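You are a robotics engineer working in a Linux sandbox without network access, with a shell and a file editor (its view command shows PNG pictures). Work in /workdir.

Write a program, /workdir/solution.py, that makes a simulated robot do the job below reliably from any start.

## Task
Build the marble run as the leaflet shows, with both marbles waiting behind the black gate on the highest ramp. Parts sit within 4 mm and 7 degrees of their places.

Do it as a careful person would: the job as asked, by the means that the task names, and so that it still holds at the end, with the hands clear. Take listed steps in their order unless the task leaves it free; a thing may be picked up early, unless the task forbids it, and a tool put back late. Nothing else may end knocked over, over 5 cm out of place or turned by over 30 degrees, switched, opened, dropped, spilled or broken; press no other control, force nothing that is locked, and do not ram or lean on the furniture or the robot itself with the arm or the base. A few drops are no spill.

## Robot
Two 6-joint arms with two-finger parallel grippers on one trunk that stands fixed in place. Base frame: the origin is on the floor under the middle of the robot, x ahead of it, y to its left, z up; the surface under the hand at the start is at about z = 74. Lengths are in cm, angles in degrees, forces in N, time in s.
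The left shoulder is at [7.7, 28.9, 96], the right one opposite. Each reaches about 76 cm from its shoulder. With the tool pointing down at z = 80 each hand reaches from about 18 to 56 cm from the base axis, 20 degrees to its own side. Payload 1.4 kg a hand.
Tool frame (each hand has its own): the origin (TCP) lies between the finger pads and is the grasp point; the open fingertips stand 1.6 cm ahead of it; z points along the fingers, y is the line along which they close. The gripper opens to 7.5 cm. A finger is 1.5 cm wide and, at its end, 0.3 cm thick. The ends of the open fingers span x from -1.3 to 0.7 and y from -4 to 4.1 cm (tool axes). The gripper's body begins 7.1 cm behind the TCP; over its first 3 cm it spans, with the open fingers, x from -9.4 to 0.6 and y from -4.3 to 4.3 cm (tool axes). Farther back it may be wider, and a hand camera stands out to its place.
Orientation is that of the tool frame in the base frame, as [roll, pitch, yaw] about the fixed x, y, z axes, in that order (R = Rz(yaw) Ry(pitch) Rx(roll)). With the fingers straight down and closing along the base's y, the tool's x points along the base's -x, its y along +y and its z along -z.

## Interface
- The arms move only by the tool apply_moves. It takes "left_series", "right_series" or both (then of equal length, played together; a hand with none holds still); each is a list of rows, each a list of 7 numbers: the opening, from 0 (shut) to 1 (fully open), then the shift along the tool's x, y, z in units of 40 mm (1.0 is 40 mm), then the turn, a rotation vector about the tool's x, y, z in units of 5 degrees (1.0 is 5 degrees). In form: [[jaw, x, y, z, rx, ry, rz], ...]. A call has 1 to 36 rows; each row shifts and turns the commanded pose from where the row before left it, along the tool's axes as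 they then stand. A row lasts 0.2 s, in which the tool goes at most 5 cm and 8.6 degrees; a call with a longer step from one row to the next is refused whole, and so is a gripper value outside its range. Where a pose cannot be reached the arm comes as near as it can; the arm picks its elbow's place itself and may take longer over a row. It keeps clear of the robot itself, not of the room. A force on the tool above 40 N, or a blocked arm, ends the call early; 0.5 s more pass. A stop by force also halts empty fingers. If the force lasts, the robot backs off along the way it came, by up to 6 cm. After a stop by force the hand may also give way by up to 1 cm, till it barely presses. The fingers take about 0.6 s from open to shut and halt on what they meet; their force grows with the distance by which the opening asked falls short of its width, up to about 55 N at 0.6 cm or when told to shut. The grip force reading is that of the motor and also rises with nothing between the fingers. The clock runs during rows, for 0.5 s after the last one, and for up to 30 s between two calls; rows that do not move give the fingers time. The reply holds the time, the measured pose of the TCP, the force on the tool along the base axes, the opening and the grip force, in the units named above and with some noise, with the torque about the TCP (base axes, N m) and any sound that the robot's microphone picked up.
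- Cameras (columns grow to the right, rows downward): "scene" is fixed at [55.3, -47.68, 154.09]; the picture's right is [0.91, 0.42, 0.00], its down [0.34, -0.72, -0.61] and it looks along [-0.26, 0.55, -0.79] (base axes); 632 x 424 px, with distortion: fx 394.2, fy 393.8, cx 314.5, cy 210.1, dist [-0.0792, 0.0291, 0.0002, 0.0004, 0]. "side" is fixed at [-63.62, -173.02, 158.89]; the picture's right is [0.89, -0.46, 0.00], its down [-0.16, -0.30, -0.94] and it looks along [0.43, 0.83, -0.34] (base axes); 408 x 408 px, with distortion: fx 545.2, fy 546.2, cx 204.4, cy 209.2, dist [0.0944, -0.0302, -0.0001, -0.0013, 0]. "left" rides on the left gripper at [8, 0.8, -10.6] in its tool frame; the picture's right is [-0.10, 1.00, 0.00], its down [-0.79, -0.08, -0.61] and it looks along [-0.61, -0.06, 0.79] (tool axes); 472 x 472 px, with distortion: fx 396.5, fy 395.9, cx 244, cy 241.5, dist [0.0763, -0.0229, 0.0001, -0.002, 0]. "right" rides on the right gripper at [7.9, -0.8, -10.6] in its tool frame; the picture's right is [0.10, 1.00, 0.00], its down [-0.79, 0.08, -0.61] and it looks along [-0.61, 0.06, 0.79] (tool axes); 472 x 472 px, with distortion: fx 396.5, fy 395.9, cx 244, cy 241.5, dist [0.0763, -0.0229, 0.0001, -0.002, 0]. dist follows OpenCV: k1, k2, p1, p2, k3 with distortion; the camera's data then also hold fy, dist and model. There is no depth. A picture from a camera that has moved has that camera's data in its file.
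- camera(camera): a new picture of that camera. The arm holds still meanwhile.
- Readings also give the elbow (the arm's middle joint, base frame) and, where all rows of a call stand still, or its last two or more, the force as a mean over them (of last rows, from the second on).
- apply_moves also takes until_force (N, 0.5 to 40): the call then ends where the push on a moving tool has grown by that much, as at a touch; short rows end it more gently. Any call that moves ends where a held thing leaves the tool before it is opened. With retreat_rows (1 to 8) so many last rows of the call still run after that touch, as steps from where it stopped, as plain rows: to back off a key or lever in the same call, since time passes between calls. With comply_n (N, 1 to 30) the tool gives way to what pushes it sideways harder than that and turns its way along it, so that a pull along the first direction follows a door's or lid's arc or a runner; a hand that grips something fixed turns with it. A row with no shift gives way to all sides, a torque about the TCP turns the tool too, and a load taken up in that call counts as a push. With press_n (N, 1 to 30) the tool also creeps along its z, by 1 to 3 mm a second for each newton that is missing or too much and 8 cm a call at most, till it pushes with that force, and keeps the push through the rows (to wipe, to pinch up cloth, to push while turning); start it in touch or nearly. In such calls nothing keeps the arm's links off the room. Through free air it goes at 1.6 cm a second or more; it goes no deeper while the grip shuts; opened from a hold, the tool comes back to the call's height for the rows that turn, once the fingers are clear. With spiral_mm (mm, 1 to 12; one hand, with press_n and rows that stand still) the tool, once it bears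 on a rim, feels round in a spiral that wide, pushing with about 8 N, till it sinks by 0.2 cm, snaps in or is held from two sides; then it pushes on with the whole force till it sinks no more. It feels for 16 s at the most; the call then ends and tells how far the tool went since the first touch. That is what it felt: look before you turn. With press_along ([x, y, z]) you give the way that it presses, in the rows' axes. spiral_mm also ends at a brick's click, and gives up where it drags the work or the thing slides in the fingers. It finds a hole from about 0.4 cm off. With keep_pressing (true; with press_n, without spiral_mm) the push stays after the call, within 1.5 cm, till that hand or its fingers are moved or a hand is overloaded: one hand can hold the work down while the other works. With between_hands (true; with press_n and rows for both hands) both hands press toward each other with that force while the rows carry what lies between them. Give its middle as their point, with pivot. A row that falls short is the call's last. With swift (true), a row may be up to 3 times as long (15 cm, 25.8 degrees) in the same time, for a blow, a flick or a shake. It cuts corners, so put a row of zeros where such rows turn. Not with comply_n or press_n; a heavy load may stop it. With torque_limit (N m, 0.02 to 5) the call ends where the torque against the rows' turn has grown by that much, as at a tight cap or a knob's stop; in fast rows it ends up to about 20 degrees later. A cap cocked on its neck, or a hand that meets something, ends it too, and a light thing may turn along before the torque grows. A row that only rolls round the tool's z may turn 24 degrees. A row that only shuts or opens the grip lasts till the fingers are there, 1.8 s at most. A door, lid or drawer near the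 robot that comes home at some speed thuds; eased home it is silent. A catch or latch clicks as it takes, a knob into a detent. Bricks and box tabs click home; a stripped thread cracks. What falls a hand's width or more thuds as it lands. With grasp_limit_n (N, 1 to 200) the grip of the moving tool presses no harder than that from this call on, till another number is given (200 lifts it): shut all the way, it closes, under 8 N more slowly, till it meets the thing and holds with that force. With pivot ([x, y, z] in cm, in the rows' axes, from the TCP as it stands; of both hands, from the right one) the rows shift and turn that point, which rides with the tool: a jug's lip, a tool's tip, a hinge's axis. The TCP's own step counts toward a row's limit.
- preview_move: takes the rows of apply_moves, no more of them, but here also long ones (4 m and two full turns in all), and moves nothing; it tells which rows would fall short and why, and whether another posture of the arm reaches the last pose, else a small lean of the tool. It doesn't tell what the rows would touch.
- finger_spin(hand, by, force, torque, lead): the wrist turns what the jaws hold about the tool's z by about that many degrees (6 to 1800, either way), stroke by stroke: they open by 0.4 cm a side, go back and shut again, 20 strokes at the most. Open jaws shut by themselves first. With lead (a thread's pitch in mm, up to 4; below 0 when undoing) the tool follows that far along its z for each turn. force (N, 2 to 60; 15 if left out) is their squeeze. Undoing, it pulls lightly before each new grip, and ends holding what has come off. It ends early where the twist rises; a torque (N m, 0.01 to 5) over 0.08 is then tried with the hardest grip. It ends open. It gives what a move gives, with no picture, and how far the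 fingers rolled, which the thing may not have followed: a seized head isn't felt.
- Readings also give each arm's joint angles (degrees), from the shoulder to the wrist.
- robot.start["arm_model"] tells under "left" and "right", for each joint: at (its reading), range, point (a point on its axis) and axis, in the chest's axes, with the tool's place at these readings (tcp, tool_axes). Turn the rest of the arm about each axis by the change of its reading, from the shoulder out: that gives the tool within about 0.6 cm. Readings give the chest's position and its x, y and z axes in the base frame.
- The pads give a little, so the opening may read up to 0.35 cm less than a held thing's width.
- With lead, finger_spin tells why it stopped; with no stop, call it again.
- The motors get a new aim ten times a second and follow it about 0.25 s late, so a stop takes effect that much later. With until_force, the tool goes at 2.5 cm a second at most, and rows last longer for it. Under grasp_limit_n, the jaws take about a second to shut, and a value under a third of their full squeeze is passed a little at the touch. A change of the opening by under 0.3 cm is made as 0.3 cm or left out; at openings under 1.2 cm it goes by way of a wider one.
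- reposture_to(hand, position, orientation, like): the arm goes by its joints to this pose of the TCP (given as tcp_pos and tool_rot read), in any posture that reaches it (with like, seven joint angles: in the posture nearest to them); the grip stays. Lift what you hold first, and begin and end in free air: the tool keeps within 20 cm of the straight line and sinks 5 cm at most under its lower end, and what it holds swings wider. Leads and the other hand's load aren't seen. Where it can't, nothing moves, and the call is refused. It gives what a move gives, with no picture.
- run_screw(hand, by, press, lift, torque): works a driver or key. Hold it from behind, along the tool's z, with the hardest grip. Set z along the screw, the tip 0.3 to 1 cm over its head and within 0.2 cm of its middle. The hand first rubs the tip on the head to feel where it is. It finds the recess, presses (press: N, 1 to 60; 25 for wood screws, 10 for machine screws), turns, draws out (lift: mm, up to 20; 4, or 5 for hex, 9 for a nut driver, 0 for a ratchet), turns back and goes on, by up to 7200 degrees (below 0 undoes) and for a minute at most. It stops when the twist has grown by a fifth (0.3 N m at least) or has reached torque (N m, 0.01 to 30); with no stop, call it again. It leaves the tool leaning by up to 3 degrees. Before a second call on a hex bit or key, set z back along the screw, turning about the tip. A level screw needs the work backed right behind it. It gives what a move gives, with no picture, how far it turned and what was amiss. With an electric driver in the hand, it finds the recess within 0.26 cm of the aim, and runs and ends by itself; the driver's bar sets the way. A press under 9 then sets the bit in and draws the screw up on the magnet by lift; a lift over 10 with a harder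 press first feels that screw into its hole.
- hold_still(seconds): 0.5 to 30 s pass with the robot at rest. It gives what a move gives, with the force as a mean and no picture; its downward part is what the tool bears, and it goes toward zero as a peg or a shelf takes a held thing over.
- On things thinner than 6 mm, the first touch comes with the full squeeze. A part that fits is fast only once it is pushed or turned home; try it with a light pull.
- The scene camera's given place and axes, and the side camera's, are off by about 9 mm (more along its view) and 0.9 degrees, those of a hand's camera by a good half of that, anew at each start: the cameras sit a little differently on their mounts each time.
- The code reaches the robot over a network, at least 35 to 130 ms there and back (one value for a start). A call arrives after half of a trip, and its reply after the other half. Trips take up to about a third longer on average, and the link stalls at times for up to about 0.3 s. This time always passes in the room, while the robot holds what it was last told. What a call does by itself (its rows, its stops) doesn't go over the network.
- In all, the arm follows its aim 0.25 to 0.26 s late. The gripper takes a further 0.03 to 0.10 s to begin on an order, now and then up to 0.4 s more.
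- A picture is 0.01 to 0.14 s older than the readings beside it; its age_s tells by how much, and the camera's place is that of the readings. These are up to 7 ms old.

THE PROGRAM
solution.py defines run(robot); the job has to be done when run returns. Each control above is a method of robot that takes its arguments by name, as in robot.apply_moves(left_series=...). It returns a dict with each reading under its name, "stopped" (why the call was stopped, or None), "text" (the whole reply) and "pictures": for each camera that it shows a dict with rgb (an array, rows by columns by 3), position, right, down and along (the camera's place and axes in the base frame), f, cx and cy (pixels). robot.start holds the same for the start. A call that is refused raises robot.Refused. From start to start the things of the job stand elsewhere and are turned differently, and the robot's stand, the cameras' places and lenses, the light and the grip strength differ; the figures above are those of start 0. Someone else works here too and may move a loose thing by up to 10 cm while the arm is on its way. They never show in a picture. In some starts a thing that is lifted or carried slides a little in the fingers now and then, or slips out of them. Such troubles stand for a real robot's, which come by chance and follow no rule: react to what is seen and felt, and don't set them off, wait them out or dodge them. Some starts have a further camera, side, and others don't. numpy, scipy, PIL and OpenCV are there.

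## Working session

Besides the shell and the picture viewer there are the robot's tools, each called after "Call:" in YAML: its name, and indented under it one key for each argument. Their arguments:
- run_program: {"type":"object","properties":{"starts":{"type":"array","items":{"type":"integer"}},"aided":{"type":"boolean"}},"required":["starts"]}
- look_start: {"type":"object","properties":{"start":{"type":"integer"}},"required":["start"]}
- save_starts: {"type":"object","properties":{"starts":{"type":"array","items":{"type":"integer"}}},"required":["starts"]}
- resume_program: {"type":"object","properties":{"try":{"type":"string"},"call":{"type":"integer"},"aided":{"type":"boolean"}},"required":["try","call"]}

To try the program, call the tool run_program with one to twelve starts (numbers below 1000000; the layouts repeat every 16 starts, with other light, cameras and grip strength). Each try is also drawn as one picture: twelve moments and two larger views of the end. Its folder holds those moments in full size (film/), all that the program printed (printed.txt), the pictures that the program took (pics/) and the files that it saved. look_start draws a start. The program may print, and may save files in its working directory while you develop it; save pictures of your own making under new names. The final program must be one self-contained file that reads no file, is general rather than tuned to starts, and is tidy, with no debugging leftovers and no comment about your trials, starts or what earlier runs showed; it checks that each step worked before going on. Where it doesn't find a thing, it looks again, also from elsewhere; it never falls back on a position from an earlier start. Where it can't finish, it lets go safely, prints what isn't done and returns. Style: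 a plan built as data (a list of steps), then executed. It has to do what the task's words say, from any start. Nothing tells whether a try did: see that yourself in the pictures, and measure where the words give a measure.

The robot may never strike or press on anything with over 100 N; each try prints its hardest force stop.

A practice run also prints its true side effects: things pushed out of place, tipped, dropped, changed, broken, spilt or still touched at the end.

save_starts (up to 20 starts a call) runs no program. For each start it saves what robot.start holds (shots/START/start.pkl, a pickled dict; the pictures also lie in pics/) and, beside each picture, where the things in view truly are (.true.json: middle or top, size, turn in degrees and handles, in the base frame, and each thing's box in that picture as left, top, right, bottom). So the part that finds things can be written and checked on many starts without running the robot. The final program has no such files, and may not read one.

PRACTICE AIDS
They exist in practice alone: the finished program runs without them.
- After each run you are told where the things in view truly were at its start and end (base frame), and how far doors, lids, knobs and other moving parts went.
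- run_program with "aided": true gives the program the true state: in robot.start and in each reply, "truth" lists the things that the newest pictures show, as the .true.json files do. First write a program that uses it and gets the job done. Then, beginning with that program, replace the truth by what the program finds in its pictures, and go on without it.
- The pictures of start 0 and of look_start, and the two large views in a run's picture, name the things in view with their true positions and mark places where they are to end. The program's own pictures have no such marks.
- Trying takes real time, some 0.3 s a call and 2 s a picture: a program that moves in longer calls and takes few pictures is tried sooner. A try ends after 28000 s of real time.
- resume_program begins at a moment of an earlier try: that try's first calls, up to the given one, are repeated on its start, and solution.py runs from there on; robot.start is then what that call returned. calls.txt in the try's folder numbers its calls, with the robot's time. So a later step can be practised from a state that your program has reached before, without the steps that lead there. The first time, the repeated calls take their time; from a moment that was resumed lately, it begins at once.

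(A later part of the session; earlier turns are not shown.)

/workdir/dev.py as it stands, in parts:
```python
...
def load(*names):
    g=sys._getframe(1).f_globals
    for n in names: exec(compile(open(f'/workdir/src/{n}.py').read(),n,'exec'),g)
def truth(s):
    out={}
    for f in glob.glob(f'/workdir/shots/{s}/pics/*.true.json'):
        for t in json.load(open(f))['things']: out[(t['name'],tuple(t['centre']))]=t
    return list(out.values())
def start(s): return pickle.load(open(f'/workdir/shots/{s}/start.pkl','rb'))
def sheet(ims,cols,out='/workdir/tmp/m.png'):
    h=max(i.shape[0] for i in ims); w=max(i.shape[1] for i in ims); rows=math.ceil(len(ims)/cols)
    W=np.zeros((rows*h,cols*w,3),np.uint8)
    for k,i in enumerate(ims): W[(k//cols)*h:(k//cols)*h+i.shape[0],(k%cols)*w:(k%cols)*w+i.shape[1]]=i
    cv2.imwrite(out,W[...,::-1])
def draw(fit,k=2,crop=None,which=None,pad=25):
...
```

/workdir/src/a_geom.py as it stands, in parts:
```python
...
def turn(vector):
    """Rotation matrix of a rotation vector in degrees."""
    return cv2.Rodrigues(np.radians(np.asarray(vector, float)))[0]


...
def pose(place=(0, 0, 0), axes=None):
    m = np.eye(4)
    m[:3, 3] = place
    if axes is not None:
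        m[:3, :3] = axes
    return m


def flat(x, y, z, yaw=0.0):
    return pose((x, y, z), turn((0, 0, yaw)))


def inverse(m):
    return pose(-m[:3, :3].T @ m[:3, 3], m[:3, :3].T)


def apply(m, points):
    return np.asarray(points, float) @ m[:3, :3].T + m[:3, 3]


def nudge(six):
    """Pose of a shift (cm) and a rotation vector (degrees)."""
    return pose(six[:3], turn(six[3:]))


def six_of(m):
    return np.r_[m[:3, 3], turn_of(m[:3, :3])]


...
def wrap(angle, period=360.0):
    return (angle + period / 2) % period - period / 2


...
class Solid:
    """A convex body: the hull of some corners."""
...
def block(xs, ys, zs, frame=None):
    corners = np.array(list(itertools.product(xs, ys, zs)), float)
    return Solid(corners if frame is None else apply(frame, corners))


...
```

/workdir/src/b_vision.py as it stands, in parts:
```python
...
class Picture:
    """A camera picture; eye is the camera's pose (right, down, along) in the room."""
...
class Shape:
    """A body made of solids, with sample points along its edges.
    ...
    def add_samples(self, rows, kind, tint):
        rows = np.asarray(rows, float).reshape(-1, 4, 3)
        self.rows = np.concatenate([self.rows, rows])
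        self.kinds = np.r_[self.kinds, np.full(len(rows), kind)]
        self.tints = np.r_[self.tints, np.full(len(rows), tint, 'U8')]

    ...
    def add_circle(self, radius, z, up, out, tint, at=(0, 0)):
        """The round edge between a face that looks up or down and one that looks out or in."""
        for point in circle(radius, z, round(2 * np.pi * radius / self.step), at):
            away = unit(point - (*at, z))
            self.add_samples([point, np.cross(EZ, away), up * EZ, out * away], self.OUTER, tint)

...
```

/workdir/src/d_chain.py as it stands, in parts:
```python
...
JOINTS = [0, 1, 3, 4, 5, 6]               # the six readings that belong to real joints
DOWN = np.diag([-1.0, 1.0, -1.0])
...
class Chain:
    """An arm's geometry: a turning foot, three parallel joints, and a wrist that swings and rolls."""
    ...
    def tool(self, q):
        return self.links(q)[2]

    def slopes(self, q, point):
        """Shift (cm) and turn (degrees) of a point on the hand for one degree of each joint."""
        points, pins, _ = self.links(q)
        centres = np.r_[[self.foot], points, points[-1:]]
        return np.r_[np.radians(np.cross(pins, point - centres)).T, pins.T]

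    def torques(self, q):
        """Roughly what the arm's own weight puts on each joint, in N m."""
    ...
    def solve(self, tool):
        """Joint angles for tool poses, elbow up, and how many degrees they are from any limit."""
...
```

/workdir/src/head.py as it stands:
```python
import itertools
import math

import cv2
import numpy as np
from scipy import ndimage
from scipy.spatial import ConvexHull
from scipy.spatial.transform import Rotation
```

```bash
cd /workdir && cat > tmp/x1.py <<'E'
import pickle
class A:
    def __init__(s,robot,name):
        s.robot,s.name=robot,name; d=robot.start
        s.c=Chain(d['arm_model'][name],d['chest position']); s.read(d); s.aim=s.q.copy(); s.jaw=1.0
        T=s.c.tool(s.q)
        s.read(robot.reposture_to(hand=name,position=T[:3,3].tolist(),orientation=Rotation.from_matrix(T[:3,:3]).as_euler('xyz',degrees=True).tolist(),like=np.insert(s.q,2,0).tolist()))
    def read(s,r):
        s.r=r; q=np.array(r[s.name+'_joint angles'])[JOINTS]
        p=s.c.tool(q)[:3,3]; J=s.c.slopes(q,p)[:3]
        s.q=q+J.T@np.linalg.solve(J@J.T+0.1*np.eye(3),np.array(r[s.name+'_tcp_pos'])-p)
    def play(s,aims):
        T=s.c.tool(np.array([s.aim]+list(aims))); ds=[six_of(inverse(a)@b) for a,b in zip(T,T[1:])]
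        rows=[[s.jaw,*(d[:3]/4).tolist(),*(d[3:]/5).tolist()] for d in ds]; s.aim=np.array(aims[-1])
        r=s.robot.apply_moves(**{s.name+'_series':rows}); s.read(r)
        if r['stopped'] or 'reach' in r['text']: print(r['text'])
    def ramp(s,a,n,still=1): return list(np.linspace(s.aim,a,n+1)[1:])+[a]*still
def hand(x,y,z,yaw=0,pitch=0): return pose((x,y,z),turn((0,0,yaw))@turn((0,-pitch,0))@DOWN)
def run(robot):
    np.set_printoptions(precision=2,suppress=True,linewidth=200)
    a=A(robot,'right'); LO=np.array([-.47,-2,-.9,-.8,-.75,-.8]); HI=np.array([.47,1.3,.8,.8,.75,.8]); MID=(LO+HI)/2
    I=np.eye(6); out=[]
    for T in (hand(42,-8,94,20,20),):
        q,_=a.c.solve(T); a.play(a.ramp(q,12,2)); print('at',a.q,a.aim-a.q)
        q0=a.q.copy(); a.play(a.ramp(a.q+MID,2,2)); print('centre',a.q-q0)
        for j in (1,2,3):
            for n in (2,6):
                for k,(sg) in enumerate((1,1,1,-1,-1,-1)):
                    q1=a.q.copy(); goal=q0+I[j]*(k%3-1)*0.2
                    back=a.q+MID; back[j]=goal[j]-sg*1.5+(LO if sg>0 else HI)[j]
                    end=a.q+MID; end[j]=goal[j]+(HI if sg>0 else LO)[j]
                    mid=end.copy(); mid[j]-=sg*1.5
                    a.play(a.ramp(back,2,1)+[mid]+list(np.linspace(mid,end,n+1)[1:])+[end])
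                    print('slide',j,n,sg,'band %.2f'%(a.aim-a.q)[j],'others',(a.q-q1)*(1-I[j]))
        for j in (1,2,3):
            for sg in (1,-1):
                res=[]
                for ex in (0.0,0.2,0.4,0.6,0.8,1.0):
                    q1=a.q.copy(); c=a.q+MID; p=c.copy(); p[j]=a.q[j]+(HI if sg>0 else LO)[j]+sg*ex
                    a.play([c,p,c,c]); res.append((a.q-q1)[j])
                print('pulse',j,sg,np.array(res),'others',(a.q-q1)*(1-I[j]))
E
cat src/head.py src/a_geom.py src/d_chain.py tmp/x1.py > solution.py
```

```text
(no output)
```

Call:
run_program:
  starts: [0]
  aided: true

```text
start 0: the program ran to its end; ended at 139 s after 75 calls; force stops 0; side effects: none; picture: runs/009_start0/film.png
truly, at the start (base frame, cm): marble run base middle [41.3, -2.3, 75.5], turned -94.0 degrees; catch cup middle [31.9, -22.5, 76.3], turned -93.0 degrees; red post middle [45.4, -22.8, 83.2], turned -93.0 degrees; wooden ramp middle [24.0, 22.4, 78.4], turned -71.0 degrees; yellow post middle [45.0, -30.3, 81.4], turned -93.0 degrees; wooden ramp middle [30.1, 24.5, 78.4], turned -71.0 degrees; green post middle [39.4, -22.4, 79.6], turned -93.0 degrees; wooden ramp middle [36.1, 26.6, 78.4], turned -71.0 degrees; blue post middle [35.7, -30.2, 77.8], turned 119.0 degrees; wooden ramp middle [43.7, 23.7, 78.1], turned -68.0 degrees; start gate middle [31.5, -30.5, 76.7], turned -93.0 degrees; glass marble middle [21.9, -11.6, 75.2], turned 93.0 degrees; glass marble middle [24.3, -28.1, 76.3], turned -93.0 degrees; ramp board middle [32.3, 25.3, 75.6], turned -71.0 degrees; post board middle [34.2, -26.2, 75.1], turned -93.0 degrees; marble run leaflet middle [66.9, 4.3, 87.3], turned -95.0 degrees
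truly, at the end (base frame, cm): marble run base middle [41.3, -2.3, 75.5], turned -94.0 degrees; catch cup middle [31.9, -22.5, 76.3], turned -93.0 degrees; red post middle [45.4, -22.8, 83.2], turned -93.0 degrees; wooden ramp middle [24.0, 22.4, 78.4], turned -71.0 degrees; yellow post middle [45.0, -30.3, 81.4], turned -93.0 degrees; wooden ramp middle [30.1, 24.5, 78.4], turned -71.0 degrees; green post middle [39.4, -22.4, 79.6], turned -93.0 degrees; wooden ramp middle [36.1, 26.6, 78.4], turned -71.0 degrees; blue post middle [35.7, -30.2, 77.8], turned 119.0 degrees; wooden ramp middle [43.7, 23.7, 78.1], turned -68.0 degrees; start gate middle [31.5, -30.5, 76.7], turned -93.0 degrees; glass marble middle [21.9, -11.6, 75.2], turned 93.0 degrees; glass marble middle [24.3, -28.1, 76.3], turned -93.0 degrees; ramp board middle [32.3, 25.3, 75.6], turned -71.0 degrees; post board middle [34.2, -26.2, 75.1], turned -93.0 degrees; marble run leaflet middle [66.9, 4.3, 87.3], turned -95.0 degrees
3  0.   -0.06  0.04  0.01 -0.  ]
slide 1 6 1 band 1.18 others [ 0.04  0.   -0.   -0.02 -0.02  0.01]
slide 1 6 -1 band -2.11 others [ 0.02 -0.    0.07 -0.12 -0.01  0.  ]
slide 1 6 -1 band -1.42 others [ 0.02 -0.   -0.02 -0.03 -0.01  0.  ]
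slide 1 6 -1 band -2.00 others [ 0.07  0.   -0.04  0.07  0.01 -0.01]
slide 2 2 1 band 1.10 others [-0.06  0.09 -0.    0.05 -0.02  0.01]
slide 2 2 1 band 1.11 others [-0.07 -0.01  0.   -0.    0.03 -0.01]
slide 2 2 1 band 1.08 others [ 0.05 -0.04  0.    0.06 -0.02  0.  ]
slide 2 2 -1 band -0.28 others [ 0.02  0.02 -0.   -0.06 -0.01  0.  ]
slide 2 2 -1 band -1.23 others [-0.02  0.02  0.    0.04  0.01 -0.  ]
slide 2 2 -1 band -0.40 others [-0.01 -0.02 -0.   -0.02  0.   -0.  ]
slide 2 6 1 band 0.98 others [-0.   -0.07 -0.   -0.    0.   -0.  ]
slide 2 6 1 band 0.69 others [-0.01  0.02  0.   -0.02  0.01 -0.  ]
slide 2 6 1 band 0.61 others [-0.01 -0.04  0.    0.01  0.   -0.  ]
slide 2 6 -1 band -1.04 others [ 0.08  0.04 -0.    0.03  0.01 -0.  ]
slide 2 6 -1 band -0.75 others [ 0.03 -0.   -0.    0.   -0.01  0.  ]
slide 2 6 -1 band -0.51 others [ 0.01 -0.02 -0.   -0.02 -0.    0.  ]
slide 3 2 1 band 1.08 others [-0.01  0.    0.   -0.    0.   -0.  ]
slide 3 2 1 band 0.89 others [-0.02 -0.02 -0.02  0.    0.01 -0.  ]
slide 3 2 1 band 0.81 others [ 0.02  0.01 -0.01  0.   -0.01  0.  ]
slide 3 2 -1 band -0.92 others [-0.06 -0.03  0.02 -0.   -0.02  0.  ]
slide 3 2 -1 band -1.34 others [-0.02  0.01 -0.07  0.    0.01 -0.  ]
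slide 3 2 -1 band -1.61 others [ 0.01  0.01 -0.03  0.   -0.01  0.  ]
slide 3 6 1 band 0.80 others [ 0.02 -0.01 -0.02 -0.   -0.01  0.  ]
slide 3 6 1 band 0.66 others [ 0.05 -0.01 -0.06  0.    0.02 -0.01]
slide 3 6 1 band 0.79 others [-0.   -0.01 -0.04  0.    0.    0.  ]
slide 3 6 -1 band -1.52 others [-0.11  0.01 -0.08  0.   -0.1  -0.  ]
slide 3 6 -1 band -1.04 others [-0.06  0.01  0.02 -0.   -0.02  0.  ]
slide 3 6 -1 band -1.12 others [ 0.01 -0.01 -0.03  0.   -0.01  0.  ]
pulse 1 1 [ 0.04 -0.01 -0.02  0.    0.01  0.01] others [ 0.04  0.   -0.01 -0.01  0.02 -0.01]
pulse 1 -1 [-0.01 -0.04  0.05 -0.04 -0.03 -0.  ] others [ 0.   -0.   -0.01 -0.01 -0.    0.  ]
pulse 2 1 [-0.   -0.01 -0.05 -0.01 -0.01 -0.01] others [ 0.02 -0.01 -0.    0.   -0.01  0.  ]
pulse 2 -1 [-0.07 -0.21 -0.38 -0.32 -0.6  -0.68] others [-0.01  0.01 -0.    0.01  0.   -0.  ]
pulse 3 1 [-0.    0.4   0.18  0.21  0.58  0.71] others [ 0.01  0.01 -0.08  0.   -0.    0.  ]
pulse 3 -1 [ 0.    0.   -0.01 -0.    0.01 -0.  ] others [ 0.01 -0.01 -0.01 -0.   -0.    0.  ]
```

```bash
cd /workdir
cat > tmp/e2.py <<'E'
import sys; sys.path.insert(0,'/workdir')
from dev import *
load('a_geom','b_vision','d_chain')
SO={'blue':(6,-1),'green':(-1,-6),'yellow':(-6,1),'red':(1,6)}
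def base():
    s=Shape([block((-10,10),(-10,10),(-3,0))],'wood',0.5)
    s.step=0.25
    for n,(x,y) in SO.items():
        t=Shape([block((x-1.5,x+1.5),(y-1.5,y+1.5),(-0.5,0.02))],n)
        s.add_samples(t.rows[t.rows[:,0,2]>0.01],0,n)
    s.step=0.4
    s.add_circle(3.33,0.3,1,1,'white',(6,6.6)); s.add_circle(3.02,0.3,1,-1,'white',(6,6.6))
    return s
def fingers(w):
    sol=[block((-9.4,0.6),(-7,7),(-12,-6.6))]
    for s in (1,-1):
        ring=lambda z,xb,t:[(x,s*(w/2+y),z) for x,y in ((0.6,0),(0.6,t),(xb,0),(xb,0.3))]
        R=[ring(1.55,-.55,.27),ring(-1.2,-3.0,.75),ring(-4,-5.5,1.9),ring(-6.6,-9.4,2.6)]
        sol+=[Solid(a+b) for a,b in zip(R,R[1:])]
    S=Shape(); S.solids=sol; return S
NOM={'right':[7.91,-0.84,-10.69,-30.59,-27.76,80.99],'left':[8.0,0.71,-10.62,-28.53,-31.3,91.72]}
MN={'right':[-0.48,-0.22,0.1,0.27,-0.23,-0.15],'left':[-0.1,0.32,0.18,-0.01,0.28,0.02]}
CAM={h:nudge(np.array(NOM[h]))@nudge(np.array(MN[h])) for h in NOM}
if __name__=='__main__':
    B=base(); W=flat(41.3,-2.3,77,-94); F=fingers(7.5)
    old=pickle.load(open('tmp/b1.pkl','rb')); L=[l for l in pickle.load(open('runs/007_start0/log.pkl','rb')) if l[1]!='scene']
    out=[];ims=[]
    for (tag,c,r,rd),o in zip(L,old):
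        p=Picture(r['pictures'][c]); E=inverse(o[2])@W
        f=Fit([(p,B,[(F,inverse(CAM[c]))])],lambda x:[inverse(nudge(x))@E],[.3,.3,.3,1,1,1],tries=500)
        out.append((c,o[2]@nudge(f.x),f.cover,rd,f.match)); ims+=draw(f,1)
    print(np.round([o[4] for o in out],2)); print(np.median([np.sqrt(np.diag(o[2])) for o in out],0))
    pickle.dump(out,open('tmp/b2.pkl','wb')); sheet(ims[::8],3)
E
python tmp/e2.py; cat > tmp/e3.py <<'E'
import sys; sys.path.insert(0,'/workdir/tmp'); sys.path.insert(0,'/workdir')
from e2 import *
d=start(0); out=pickle.load(open('tmp/b2.pkl','rb'))
for h in ('right','left'):
    c=Chain(d['arm_model'][h],d['chest position'])
    D=[o for o in out if o[0]==h]
    Q=np.array([np.array(o[3][h+'_joint angles'])[JOINTS] for o in D])
    for i,o in enumerate(D):
        p=c.tool(Q[i])[:3,3]; J=c.slopes(Q[i],p)[:3]; Q[i]+=J.T@np.linalg.solve(J@J.T+0.1*np.eye(3),np.array(o[3][h+'_tcp_pos'])-p)
    G=c.torques(Q); dirs=np.sign(np.diff(np.r_[[np.array(d[h+'_joint angles'])[JOINTS]],Q],axis=0))
    feats={'off':(np.ones_like(Q),2),'flex':(G,1),'dir':(dirs,.3),'sgn':(np.tanh(G/0.02),.3),'lin':((Q-Q.mean(0))/57,1),'sin':(np.sin(np.radians(Q)),1),'cos':(np.cos(np.radians(Q)),1)}
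    if h=='right': print(np.c_[Q,G])
    for names,mnt in ((['off'],0),(['off','flex'],0),(['off','flex'],1),(['off','flex','dir'],0),(['off','flex','sgn'],0),(['off','lin'],0),(['off','flex','lin'],0),(['off','flex','lin','dir','sgn'],0),(['off','flex','sin','cos'],1)):
        def res(x,raw=False):
            dq=sum(feats[n][0]*x[9+6*i:15+6*i] for i,n in enumerate(names)); T=c.tool(Q+dq); r=[]
            for o,t in zip(D,T):
                E=flat(41.3+x[0],-2.3+x[1],0,x[2])@flat(-41.3,2.3,0)@o[1]
                e=six_of(inverse(E)@t@nudge(x[3:9])@CAM[h])
                r.append(six_of(inverse(E@inverse(CAM[h]))@t@nudge(x[3:9])) if raw else np.linalg.solve(np.linalg.cholesky(o[2]+np.diag([.03]*3+[.08]*3)**2),e))
            if raw: return np.array(r)
            return np.r_[np.ravel(r),x[:3]/[.05,.05,.4],x[3:9]/(np.array([.03]*3+[.25]*3)*(20 if mnt else 1)),np.concatenate([x[9+6*i:15+6*i]/feats[n][1] for i,n in enumerate(names)])]
        s=optimize.least_squares(res,np.zeros(9+6*len(names)))
        print(h,names,'cost %.0f'%s.cost,'rms',res(s.x,True).std(0),'base',s.x[:3],'mount',s.x[3:9]); print('      ',*[f'{n}{s.x[9+6*i:15+6*i]}' for i,n in enumerate(names)])
E
python tmp/e3.py
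```

```text
[0.55 0.62 0.59 0.56 0.53 0.57 0.54 0.56 0.62 0.55 0.58 0.61 0.61 0.58 0.57 0.55 0.65 0.58 0.5  0.6  0.57 0.55 0.51 0.54 0.56 0.49 0.5  0.51 0.49 0.51 0.48 0.5  0.54 0.49 0.47 0.57 0.56 0.48 0.56
 0.61 0.5  0.52 0.64 0.55]
[0.07 0.06 0.02 0.12 0.12 0.08]
[[ 53.2   16.18  97.68  56.59 103.7    4.8    0.     7.28   5.11   0.24  -0.12   0.01]
 [ 25.58  25.96  93.97  52.7   68.21 -53.     0.     8.34   4.94   0.19   0.17  -0.  ]
 [ 25.59  45.27  55.95  77.47  73.3  -22.     0.    10.47   4.96   0.01   0.14  -0.01]
 [ 43.31  36.98  79.07  57.79  98.4  -14.3    0.     9.65   4.98   0.15  -0.08   0.  ]
 [ 35.32  29.6   82.09  59.09  92.59  -8.3    0.     8.97   5.13   0.23  -0.03   0.  ]
 [ 28.35  46.25  69.6   65.23  72.31  56.69   0.    10.41   4.79  -0.05   0.18  -0.  ]
 [ 50.06  27.09  86.99  60.29 107.42  34.5    0.     8.54   5.     0.13  -0.14   0.01]
 [ 31.19  42.78  74.87  63.48  78.8   65.1    0.    10.04   4.76  -0.04   0.13  -0.  ]
 [ 36.81  58.91  42.22  84.63  78.9  -28.6    0.    11.41   4.76  -0.18   0.09  -0.01]
 [ 27.89  32.74  86.76  53.3   78.7   19.4    0.     9.14   4.94   0.17   0.11  -0.01]
 [ 37.68  15.92 105.99  41.74  87.11 -44.2    0.     7.27   5.14   0.44   0.01   0.  ]
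 [ 44.38  41.48  60.35  76.86  96.31 -29.91   0.    10.11   4.96   0.01  -0.07   0.  ]
 [ 37.75  46.02  61.52  69.21  84.38 -55.4    0.    10.6    5.01   0.08   0.03  -0.  ]
 [ 24.76  40.26  73.68  69.5   69.52 -68.5    0.     9.79   4.77  -0.11   0.16  -0.  ]
 [ 38.6   44.84  64.31  67.94  92.8  -46.09   0.    10.47   4.99   0.06  -0.05   0.  ]
 [ 39.39  29.17  95.1   40.52  90.61 -40.1    0.     8.82   5.04   0.4   -0.02   0.  ]
 [ 46.49  39.88  73.09  64.6   96.21 -49.8    0.     9.92   4.94   0.05  -0.08   0.  ]
 [ 29.63  28.36  80.65  64.88  81.18 -25.2    0.     8.76   5.07   0.15   0.07  -0.  ]
 [ 42.37  12.65 114.27  34.51  93.21   1.8    0.     6.74   5.04   0.49  -0.03   0.  ]
 [ 45.07  29.9   76.5   66.9  102.21 -40.4    0.     8.98   5.11   0.17  -0.13   0.01]
 [ 39.31  39.9   71.66  67.76  86.89 -27.     0.     9.88   4.9   -0.     0.02  -0.  ]
 [ 40.5   30.53  88.46  51.4   96.11 -17.2    0.     8.96   5.02   0.24  -0.06   0.  ]]
right ['off'] cost 263 rms [0.07 0.09 0.07 0.14 0.15 0.19] base [0.46 0.34 0.68] mount [ 0.07  0.02 -0.2   0.03 -0.13 -0.08]
       off[ 1.15 -0.92  0.68 -2.48  1.59  0.45]
right ['off', 'flex'] cost 185 rms [0.07 0.09 0.04 0.21 0.18 0.19] base [0.27 0.19 0.79] mount [ 0.09  0.02 -0.07  0.13 -0.15 -0.11]
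       off[ 1.1  -2.46  2.23 -2.42  1.45  0.3 ] flex[-0.    0.1  -0.21  0.42  2.28 -0.  ]
right ['off', 'flex'] cost 166 rms [0.07 0.08 0.04 0.2  0.19 0.19] base [0.25 0.18 0.81] mount [ 0.12  0.05 -0.33  0.12 -0.17  0.14]
       off[ 1.12 -2.01  2.01 -2.79  1.49  0.06] flex[-0.    0.08 -0.12  0.01  1.6   0.07]
right ['off', 'flex', 'dir'] cost 151 rms [0.06 0.09 0.04 0.19 0.17 0.16] base [0.24 0.17 0.81] mount [ 0.1   0.01 -0.05  0.11 -0.11 -0.05]
       off[ 1.11 -2.76  1.79 -2.47  1.46  0.27] flex[-0.    0.12 -0.09  0.28  1.6   0.14] dir[ 0.06 -0.03 -0.02 -0.04 -0.08 -0.1 ]
right ['off', 'flex', 'sgn'] cost 184 rms [0.07 0.09 0.04 0.21 0.17 0.19] base [0.27 0.19 0.79] mount [ 0.09  0.02 -0.07  0.13 -0.15 -0.1 ]
       off[ 1.1  -2.39  2.35 -2.43  1.45  0.3 ] flex[-0.    0.1  -0.24  0.38  1.71  0.  ] sgn[ 0.   -0.05  0.05  0.02  0.07 -0.01]
right ['off', 'lin'] cost 148 rms [0.07 0.07 0.04 0.17 0.19 0.18] base [0.2  0.14 0.7 ] mount [ 0.08  0.02 -0.02  0.08 -0.07 -0.08]
       off[ 1.13 -1.83  1.66 -2.56  1.53  0.4 ] lin[ 0.74  0.47 -0.35 -0.61 -0.83 -0.17]
right ['off', 'flex', 'lin'] cost 147 rms [0.07 0.07 0.04 0.17 0.19 0.18] base [0.2  0.13 0.68] mount [ 0.08  0.01 -0.02  0.09 -0.07 -0.07]
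       off[ 1.13 -2.17  2.36 -2.61  1.52  0.41] flex[-0.    0.03 -0.14  0.37  0.16  0.54] lin[ 0.75  0.23 -0.37 -0.4  -0.75 -0.17]
right ['off', 'flex', 'lin', 'dir', 'sgn'] cost 120 rms [0.06 0.07 0.04 0.16 0.18 0.14] base [0.16 0.11 0.69] mount [ 0.09  0.01 -0.01  0.1  -0.07 -0.03]
       off[ 1.14 -2.19  2.38 -2.64  1.53  0.39] flex[ 0.    0.03 -0.12  0.38 -0.4   0.09] lin[ 0.97  0.3  -0.44 -0.35 -0.41 -0.1 ] dir[ 0.01 -0.04 -0.02 -0.03 -0.1  -0.09] sgn[ 0.   -0.05  0.05  0.01  0.03  0.39]
right ['off', 'flex', 'sin', 'cos'] cost 138 rms [0.07 0.07 0.05 0.16 0.19 0.17] base [0.19 0.13 0.65] mount [ 0.11  0.05 -0.17  0.09 -0.09  0.26]
       off[ 0.9  -1.13  2.26 -2.91  0.5   0.08] flex[-0.   -0.04 -0.19  0.46  0.57  0.43] sin[ 0.64  0.36  0.32 -0.05  1.03 -0.2 ] cos[-0.18 -0.43  0.51  0.29  0.48 -0.01]
left ['off'] cost 369 rms [0.1  0.12 0.09 0.15 0.2  0.22] base [ 0.44 -0.35 -1.86] mount [ 0.09 -0.   -0.23 -0.04 -0.25  0.06]
       off[ 1.5  -0.68  0.47 -3.32  1.4  -2.7 ]
left ['off', 'flex'] cost 294 rms [0.11 0.12 0.06 0.23 0.24 0.22] base [ 0.27 -0.2  -1.84] mount [ 0.11 -0.01 -0.1  -0.09 -0.31  0.09]
       off[ 1.5  -2.29  2.21 -3.36  1.39 -2.66] flex[ 0.    0.1  -0.23  0.44  2.2  -0.31]
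left ['off', 'flex'] cost 258 rms [0.11 0.11 0.07 0.21 0.23 0.22] base [ 0.25 -0.18 -1.75] mount [ 0.1   0.16 -0.5  -0.09 -0.32  2.17]
       off[ 1.51 -1.67  2.01 -3.85  1.41 -0.48] flex[ 0.    0.08 -0.12 -0.25  1.08 -0.28]
left ['off', 'flex', 'dir'] cost 256 rms [0.11 0.12 0.07 0.21 0.21 0.19] base [ 0.27 -0.2  -1.81] mount [ 0.11 -0.01 -0.09 -0.08 -0.29  0.11]
       off[ 1.49 -2.62  1.5  -3.34  1.4  -2.6 ] flex[ 0.    0.13 -0.08  0.11  1.61 -0.24] dir[ 0.03 -0.07 -0.05 -0.08 -0.1  -0.08]
left ['off', 'flex', 'sgn'] cost 293 rms [0.11 0.13 0.06 0.24 0.24 0.22] base [ 0.28 -0.2  -1.86] mount [ 0.11 -0.01 -0.1  -0.09 -0.3   0.08]
       off[ 1.5  -2.25  2.1  -3.37  1.39 -2.68] flex[ 0.    0.1  -0.21  0.42  2.17 -0.06] sgn[-0.   -0.05  0.05  0.01  0.01 -0.23]
left ['off', 'lin'] cost 215 rms [0.09 0.1  0.07 0.2  0.22 0.22] base [ 0.17 -0.11 -1.82] mount [ 0.06 -0.   -0.01 -0.07 -0.22  0.06]
       off[ 1.53 -1.83  1.85 -3.54  1.38 -2.64] lin[ 1.22  0.53 -0.35 -0.48 -0.32  0.01]
left ['off', 'flex', 'lin'] cost 212 rms [0.09 0.1  0.07 0.2  0.21 0.22] base [ 0.17 -0.11 -1.81] mount [ 0.06 -0.   -0.01 -0.07 -0.22  0.05]
       off[ 1.54  0.34  1.49 -3.51  1.4  -2.63] flex[-0.   -0.22  0.07 -0.18  0.07  0.34] lin[ 1.23  1.71 -0.38 -0.58 -0.26  0.01]
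left ['off', 'flex', 'lin', 'dir', 'sgn'] cost 169 rms [0.08 0.1  0.07 0.2  0.2  0.18] base [ 0.13 -0.08 -1.75] mount [ 0.06 -0.   -0.01 -0.06 -0.23  0.05]
       off[ 1.56  0.17  1.24 -3.6   1.44 -2.56] flex[-0.   -0.21  0.16 -0.11 -0.3   0.09] lin[ 1.59  1.75 -0.56 -0.5   0.18  0.11] dir[-0.08 -0.08 -0.04 -0.07 -0.18 -0.09] sgn[ 0.    0.    0.03 -0.02  0.03  0.4 ]
left ['off', 'flex', 'sin', 'cos'] cost 199 rms [0.08 0.1  0.07 0.2  0.21 0.21] base [ 0.17 -0.1  -1.8 ] mount [ 0.08  0.15 -0.14 -0.07 -0.23  2.07]
       off[ 3.05  0.93  1.56 -3.47  0.26 -0.46] flex[-0.   -0.19 -0.03 -0.04  0.39  0.28] sin[-0.25  0.72  0.32 -0.39  1.16  0.02] cos[-1.88 -1.49  0.55  0.29  0.12 -0.22]
```

```bash
cd /workdir && cat > tmp/e4.py <<'E'
import sys; sys.path.insert(0,'/workdir/tmp'); sys.path.insert(0,'/workdir')
from e2 import *
d=start(0); out=pickle.load(open('tmp/b2.pkl','rb'))
data={}
for h in ('right','left'):
    c=Chain(d['arm_model'][h],d['chest position'])
    D=[o for o in out if o[0]==h]
    Q=np.array([np.array(o[3][h+'_joint angles'])[JOINTS] for o in D])
    for i,o in enumerate(D):
        p=c.tool(Q[i])[:3,3]; J=c.slopes(Q[i],p)[:3]; Q[i]+=J.T@np.linalg.solve(J@J.T+0.1*np.eye(3),np.array(o[3][h+'_tcp_pos'])-p)
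    data[h]=(c,D,Q,c.torques(Q),np.sign(np.diff(np.r_[[np.array(d[h+'_joint angles'])[JOINTS]],Q],axis=0)))
SP=dict(off=[2]*6,flex=[1]*6,dir=[.3]*6,lin=[1]*6,tool=[.5]*3+[3]*3,foot=[.5]*3+[1]*3,wrot=[.5]*3+[3]*3,scale=[.02,.02],mount=[.03]*3+[.25]*3)
def go(names):
    names=['mount']+names; sp=np.concatenate([SP[n] for n in names]); ends=np.cumsum([0]+[len(SP[n]) for n in names])
    def res(z,raw=False):
        r=[];b=z[:3]*[.05,.05,.3]
        for k,h in enumerate(data):
            c,D,Q,G,S=data[h]; x=z[3+k*len(sp):][:len(sp)]*sp; P={n:np.zeros(len(v)) for n,v in SP.items()}; P.update({n:x[a:e] for n,a,e in zip(names,ends,ends[1:])})
            T=c.tool(Q+P['off']+P['flex']*G+P['dir']*S+P['lin']*(Q-Q.mean(0))/57); F=pose(c.foot)@nudge(P['foot'])@pose(-c.foot)
            for o,t in zip(D,T):
                t=F@t@nudge(P['tool']); t=pose(t[:3,3]+P['wrot'][:3],turn(P['wrot'][3:])@t[:3,:3])
                E=o[1].copy(); v=E[:3,3]-(41.3,-2.3,77); E[:3,3]+=v*P['scale'][0]+E[:3,2]*(v@E[:3,2])*P['scale'][1]
                E=flat(41.3+b[0],-2.3+b[1],0,b[2])@flat(-41.3,2.3,0)@E
                e=six_of(inverse(E)@t@nudge(P['mount'])@CAM[h])
                r.append(six_of(inverse(E@inverse(CAM[h]))@t@nudge(P['mount'])) if raw else np.linalg.solve(np.linalg.cholesky(o[2]+np.diag([.03]*3+[.08]*3)**2),e))
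        return np.array(r) if raw else np.r_[np.ravel(r),z]
    s=optimize.least_squares(res,np.zeros(3+2*len(sp)),max_nfev=6)
    print(names[1:],'cost %.0f'%s.cost,'rms',res(s.x,True).std(0),'base',s.x[:3]*[.05,.05,.3])
    for k in (0,1):
        x=s.x[3+k*len(sp):][:len(sp)]*sp; print('      ',*[f'{n}{x[a:e]*(100 if n=="scale" else 1)}' for n,a,e in zip(names,ends,ends[1:])])
for n in (['off'],['off','scale'],['off','flex','scale'],['wrot'],['wrot','scale'],['off','foot'],['off','wrot','flex'],['off','wrot','tool','flex','scale','dir']): go(n)
E
time python tmp/e4.py
```

```text
['off'] cost 646 rms [0.09 0.1  0.07 0.15 0.23 0.21] base [ 0.87 -0.02 -0.61]
       mount[ 0.06  0.02 -0.18  0.1  -0.06 -0.09] off[ 0.46 -0.78  0.43 -2.44  1.59  1.04]
       mount[ 0.07 -0.02 -0.23 -0.1  -0.19  0.12] off[ 0.86 -0.5   0.17 -3.26  1.43 -2.05]
['off', 'scale'] cost 523 rms [0.09 0.08 0.07 0.17 0.23 0.2 ] base [ 0.78 -0.03 -0.55]
       mount[-0.04  0.04 -0.07  0.12 -0.11 -0.17] off[ 0.52 -0.67  0.58 -2.62  1.58  1.13] scale[-0.92 -0.26]
       mount[-0.01 -0.02 -0.06 -0.13 -0.24  0.15] off[ 0.93 -0.41  0.41 -3.44  1.46 -1.88] scale[-2.8   1.61]
['off', 'flex', 'scale'] cost 475 rms [0.1  0.09 0.06 0.19 0.26 0.21] base [ 0.64 -0.02 -0.51]
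       mount[ 0.01  0.03 -0.02  0.19 -0.1  -0.15] off[ 0.62 -1.55  0.85 -2.51  1.5   1.16] flex[ 0.    0.06 -0.01  0.18  1.47 -0.14] scale[-0.72 -0.07]
       mount[ 0.03 -0.03 -0.03 -0.17 -0.24  0.17] off[ 1.03 -1.49  0.78 -3.47  1.45 -1.73] flex[ 0.    0.07  0.01  0.04  1.11 -0.21] scale[-2.62  1.66]
['wrot'] cost 1881 rms [0.15 0.18 0.15 0.36 0.42 0.21] base [ 0.    0.01 -0.22]
       mount[-0.04 -0.01 -0.36  0.14  0.    1.41] wrot[-0.17  0.45  0.15  0.49 -3.19  1.1 ]
       mount[ 0.07  0.14 -0.5   0.02 -0.01  1.23] wrot[-0.04 -1.11  0.06 -1.25 -3.82 -1.16]
['wrot', 'scale'] cost 1234 rms [0.13 0.11 0.16 0.36 0.42 0.21] base [ 0.    0.01 -0.17]
       mount[-0.15  0.02 -0.16  0.1  -0.03  1.39] wrot[-0.09  0.51 -0.22  0.41 -3.17  1.12] scale[-4.1   1.95]
       mount[-0.14  0.12 -0.15 -0.02  0.04  1.06] wrot[-0.02 -1.08 -0.45 -1.2  -3.8  -1.28] scale[-7.22  4.37]
['off', 'foot'] cost 291 rms [0.07 0.08 0.05 0.15 0.14 0.2 ] base [ 0.03  0.   -0.19]
       mount[ 0.07  0.01 -0.1   0.06 -0.08 -0.07] off[ 0.21 -1.    0.35 -2.91  1.46  0.44] foot[-1.08  0.02  0.48 -0.56  0.57  0.05]
       mount[ 0.07  0.02 -0.08  0.06 -0.3  -0.05] off[-0.01  0.01  0.3  -4.31  0.78 -2.49] foot[-1.53 -0.3   0.94  0.97 -0.23  0.  ]
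['off', 'wrot', 'flex'] cost 270 rms [0.07 0.07 0.05 0.15 0.14 0.19] base [ 0.03  0.   -0.19]
       mount[ 0.07  0.01 -0.04  0.08 -0.09 -0.04] off[ 0.32  0.02 -0.21 -2.74  1.48  0.46] wrot[-1.12 -0.07  0.43 -0.08  0.03  0.  ] flex[-0.   -0.01  0.04  0.39  1.1  -0.1 ]
       mount[ 0.06  0.05 -0.03  0.04 -0.32 -0.22] off[-0.22  0.82 -0.98 -4.93  0.36 -2.19] wrot[-1.7  -0.06  0.92  1.5  -0.34 -0.59] flex[ 0.   -0.04  0.25  0.05 -0.08 -0.49]
['off', 'wrot', 'tool', 'flex', 'scale', 'dir'] cost 194 rms [0.06 0.06 0.05 0.11 0.12 0.16] base [ 0.03  0.   -0.2 ]
       mount[ 0.  0. -0.  0. -0.  0.] off[ 0.29 -0.27  0.15 -2.48  1.52  0.13] wrot[-0.99  0.1   0.24  0.12 -0.19 -0.07] tool[ 0.05  0.02 -0.21  0.06 -0.07  0.22] flex[ 0.    0.01 -0.01  0.15  0.44 -0.06] scale[ 0.52 -0.71] dir[ 0.01 -0.03 -0.01 -0.02 -0.11 -0.1 ]
       mount[ 0.   -0.   -0.    0.   -0.    0.01] off[-0.31 -0.19 -1.39 -3.97  0.33 -0.7 ] wrot[-1.53 -0.3   0.18  1.35 -0.58 -0.87] tool[ 0.13  0.18 -0.3   0.05 -0.3   1.07] flex[ 0.    0.01  0.29 -0.13 -0.84 -0.5 ] scale[-1.46  1.55] dir[-0.02 -0.01 -0.02 -0.05 -0.14 -0.1 ]
real	0m17.179s
user	0m19.247s
sys	0m0.076s
```

```bash
cd /workdir && python - <<'E'
from dev import *
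load('a_geom')
import collections
rel=collections.defaultdict(list)
for s in range(16):
    T=truth(s); g=lambda n:[t for t in T if t['name']==n]
    B=g('post board')[0]; W=inverse(flat(*B['centre'][:2],74.9,B['yaw'])); R=g('ramp board')[0]; V=inverse(flat(*R['centre'][:2],74.9,R['yaw']))
    print(s,start(s)['pictures']['scene']['position'],round(start(s)['pictures']['scene']['f']),'side' in start(s)['pictures'],end=' ')
    for n in ('red post','yellow post','green post','blue post','catch cup','start gate','glass marble'):
        for t in g(n): rel[n].append(np.r_[apply(W,t['centre']),wrap(t['yaw']-B['yaw'])])
    for t in g('wooden ramp'): rel['ramp'].append(np.r_[apply(V,t['centre']),wrap(t['yaw']-R['yaw'])])
    print()
for n,v in rel.items():
    v=np.array(v); print(n,len(v)); 
    done=np.zeros(len(v),bool)
    for i in range(len(v)):
        if done[i]: continue
        m=(np.linalg.norm(v[:,:2]-v[i,:2],axis=1)<0.5)&~done; done|=m; print('   ',m.sum(),v[m].mean(0))
E
```

```text
0 [ 55.3  -47.68 154.09] 394 True 
1 [ 72.82  41.58 165.72] 417 True 
2 [ 76.86 -75.22 183.82] 526 True 
3 [ 44.34 -58.93 167.16] 456 True 
4 [ 72.11 -67.05 139.02] 404 True 
5 [ 63.42 -51.96 146.99] 446 True 
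6 [ 63.52 -79.69 145.47] 475 True 
7 [ 16.24 -73.26 147.41] 477 True 
8 [ 52.68 -60.41 157.45] 441 True 
9 [ 56.78 -54.31 147.88] 426 True 
10 [ 65.31  41.86 159.78] 449 True 
11 [-26.95 -81.77 162.27] 526 True 
12 [  9.84 -70.43 136.65] 505 True 
13 [  5.12 -67.99 138.99] 441 True 
14 [ 45.67 -61.25 162.9 ] 460 True 
15 [ 58.08 -74.29 144.83] 467 True 
red post 16
    16 [-3.99 11.    8.3   0.  ]
yellow post 16
    16 [ 3.51 11.    6.5   0.  ]
green post 16
    16 [-4.   5.   4.7  0. ]
blue post 16
    1 [   3.92    1.71    2.9  -148.  ]
    10 [3.49 5.01 2.9  0.  ]
    1 [ 0.02  4.71  2.9  88.  ]
    2 [   5.75    1.85    2.9  -105.  ]
    1 [  0.2    3.49   2.9  115.  ]
    1 [   0.15    4.21    2.9  -107.  ]
catch cup 16
    12 [-3.51 -2.5   1.4   0.  ]
    1 [  -4.48   -1.38    1.4  -145.  ]
    2 [ -5.47  -1.43   1.4  105.  ]
    1 [  -2.59   -3.29    1.4  -164.  ]
start gate 16
    16 [ 4.49 -2.5   1.8   0.  ]
glass marble 32
    2 [-13.95 -12.82   0.3  -79.  ]
    12 [ 2.48 -9.81  1.4   0.  ]
    1 [ -7.62 -10.63   1.2  133.  ]
    1 [-11.  -14.3   0.3 146. ]
    1 [-11.48  -4.4    0.3  -55.  ]
    3 [-4.51 -9.8   1.4   0.  ]
    1 [ -11.4  -12.2    0.3 -139. ]
    1 [ 0.7 -8.4  1.2 53. ]
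    1 [ 3.   -7.88  1.2  40.  ]
    1 [-13.3  -9.1   0.3 100. ]
    1 [-6.67 -9.4   1.2  98.  ]
    1 [-11.8  -9.5   0.3  82. ]
    1 [  0.7 -11.8   1.2 101. ]
    1 [-13.88 -19.06   0.3  -80.  ]
    1 [-16.6 -10.3   0.3  54. ]
    1 [-7.42 -8.47  1.2  63.  ]
    1 [  4.47  -8.3    1.2  154.  ]
    1 [ -11.11    0.01    0.3  -117.  ]
ramp 64
    16 [ 0.03 -8.79  3.5   0.  ]
    16 [ 0.01 -2.38  3.5   0.  ]
    15 [0.   4.01 3.5  0.  ]
    1 [ 5.22 10.26  3.2   3.  ]
    12 [ 0.02 10.42  3.5   0.  ]
    1 [4.69 4.68 3.2  5.  ]
    1 [ -1.53   9.57   3.2  179.  ]
    1 [ -3.72  11.72   3.2  166.  ]
    1 [-2.09 21.97  0.6  -2.  ]
```

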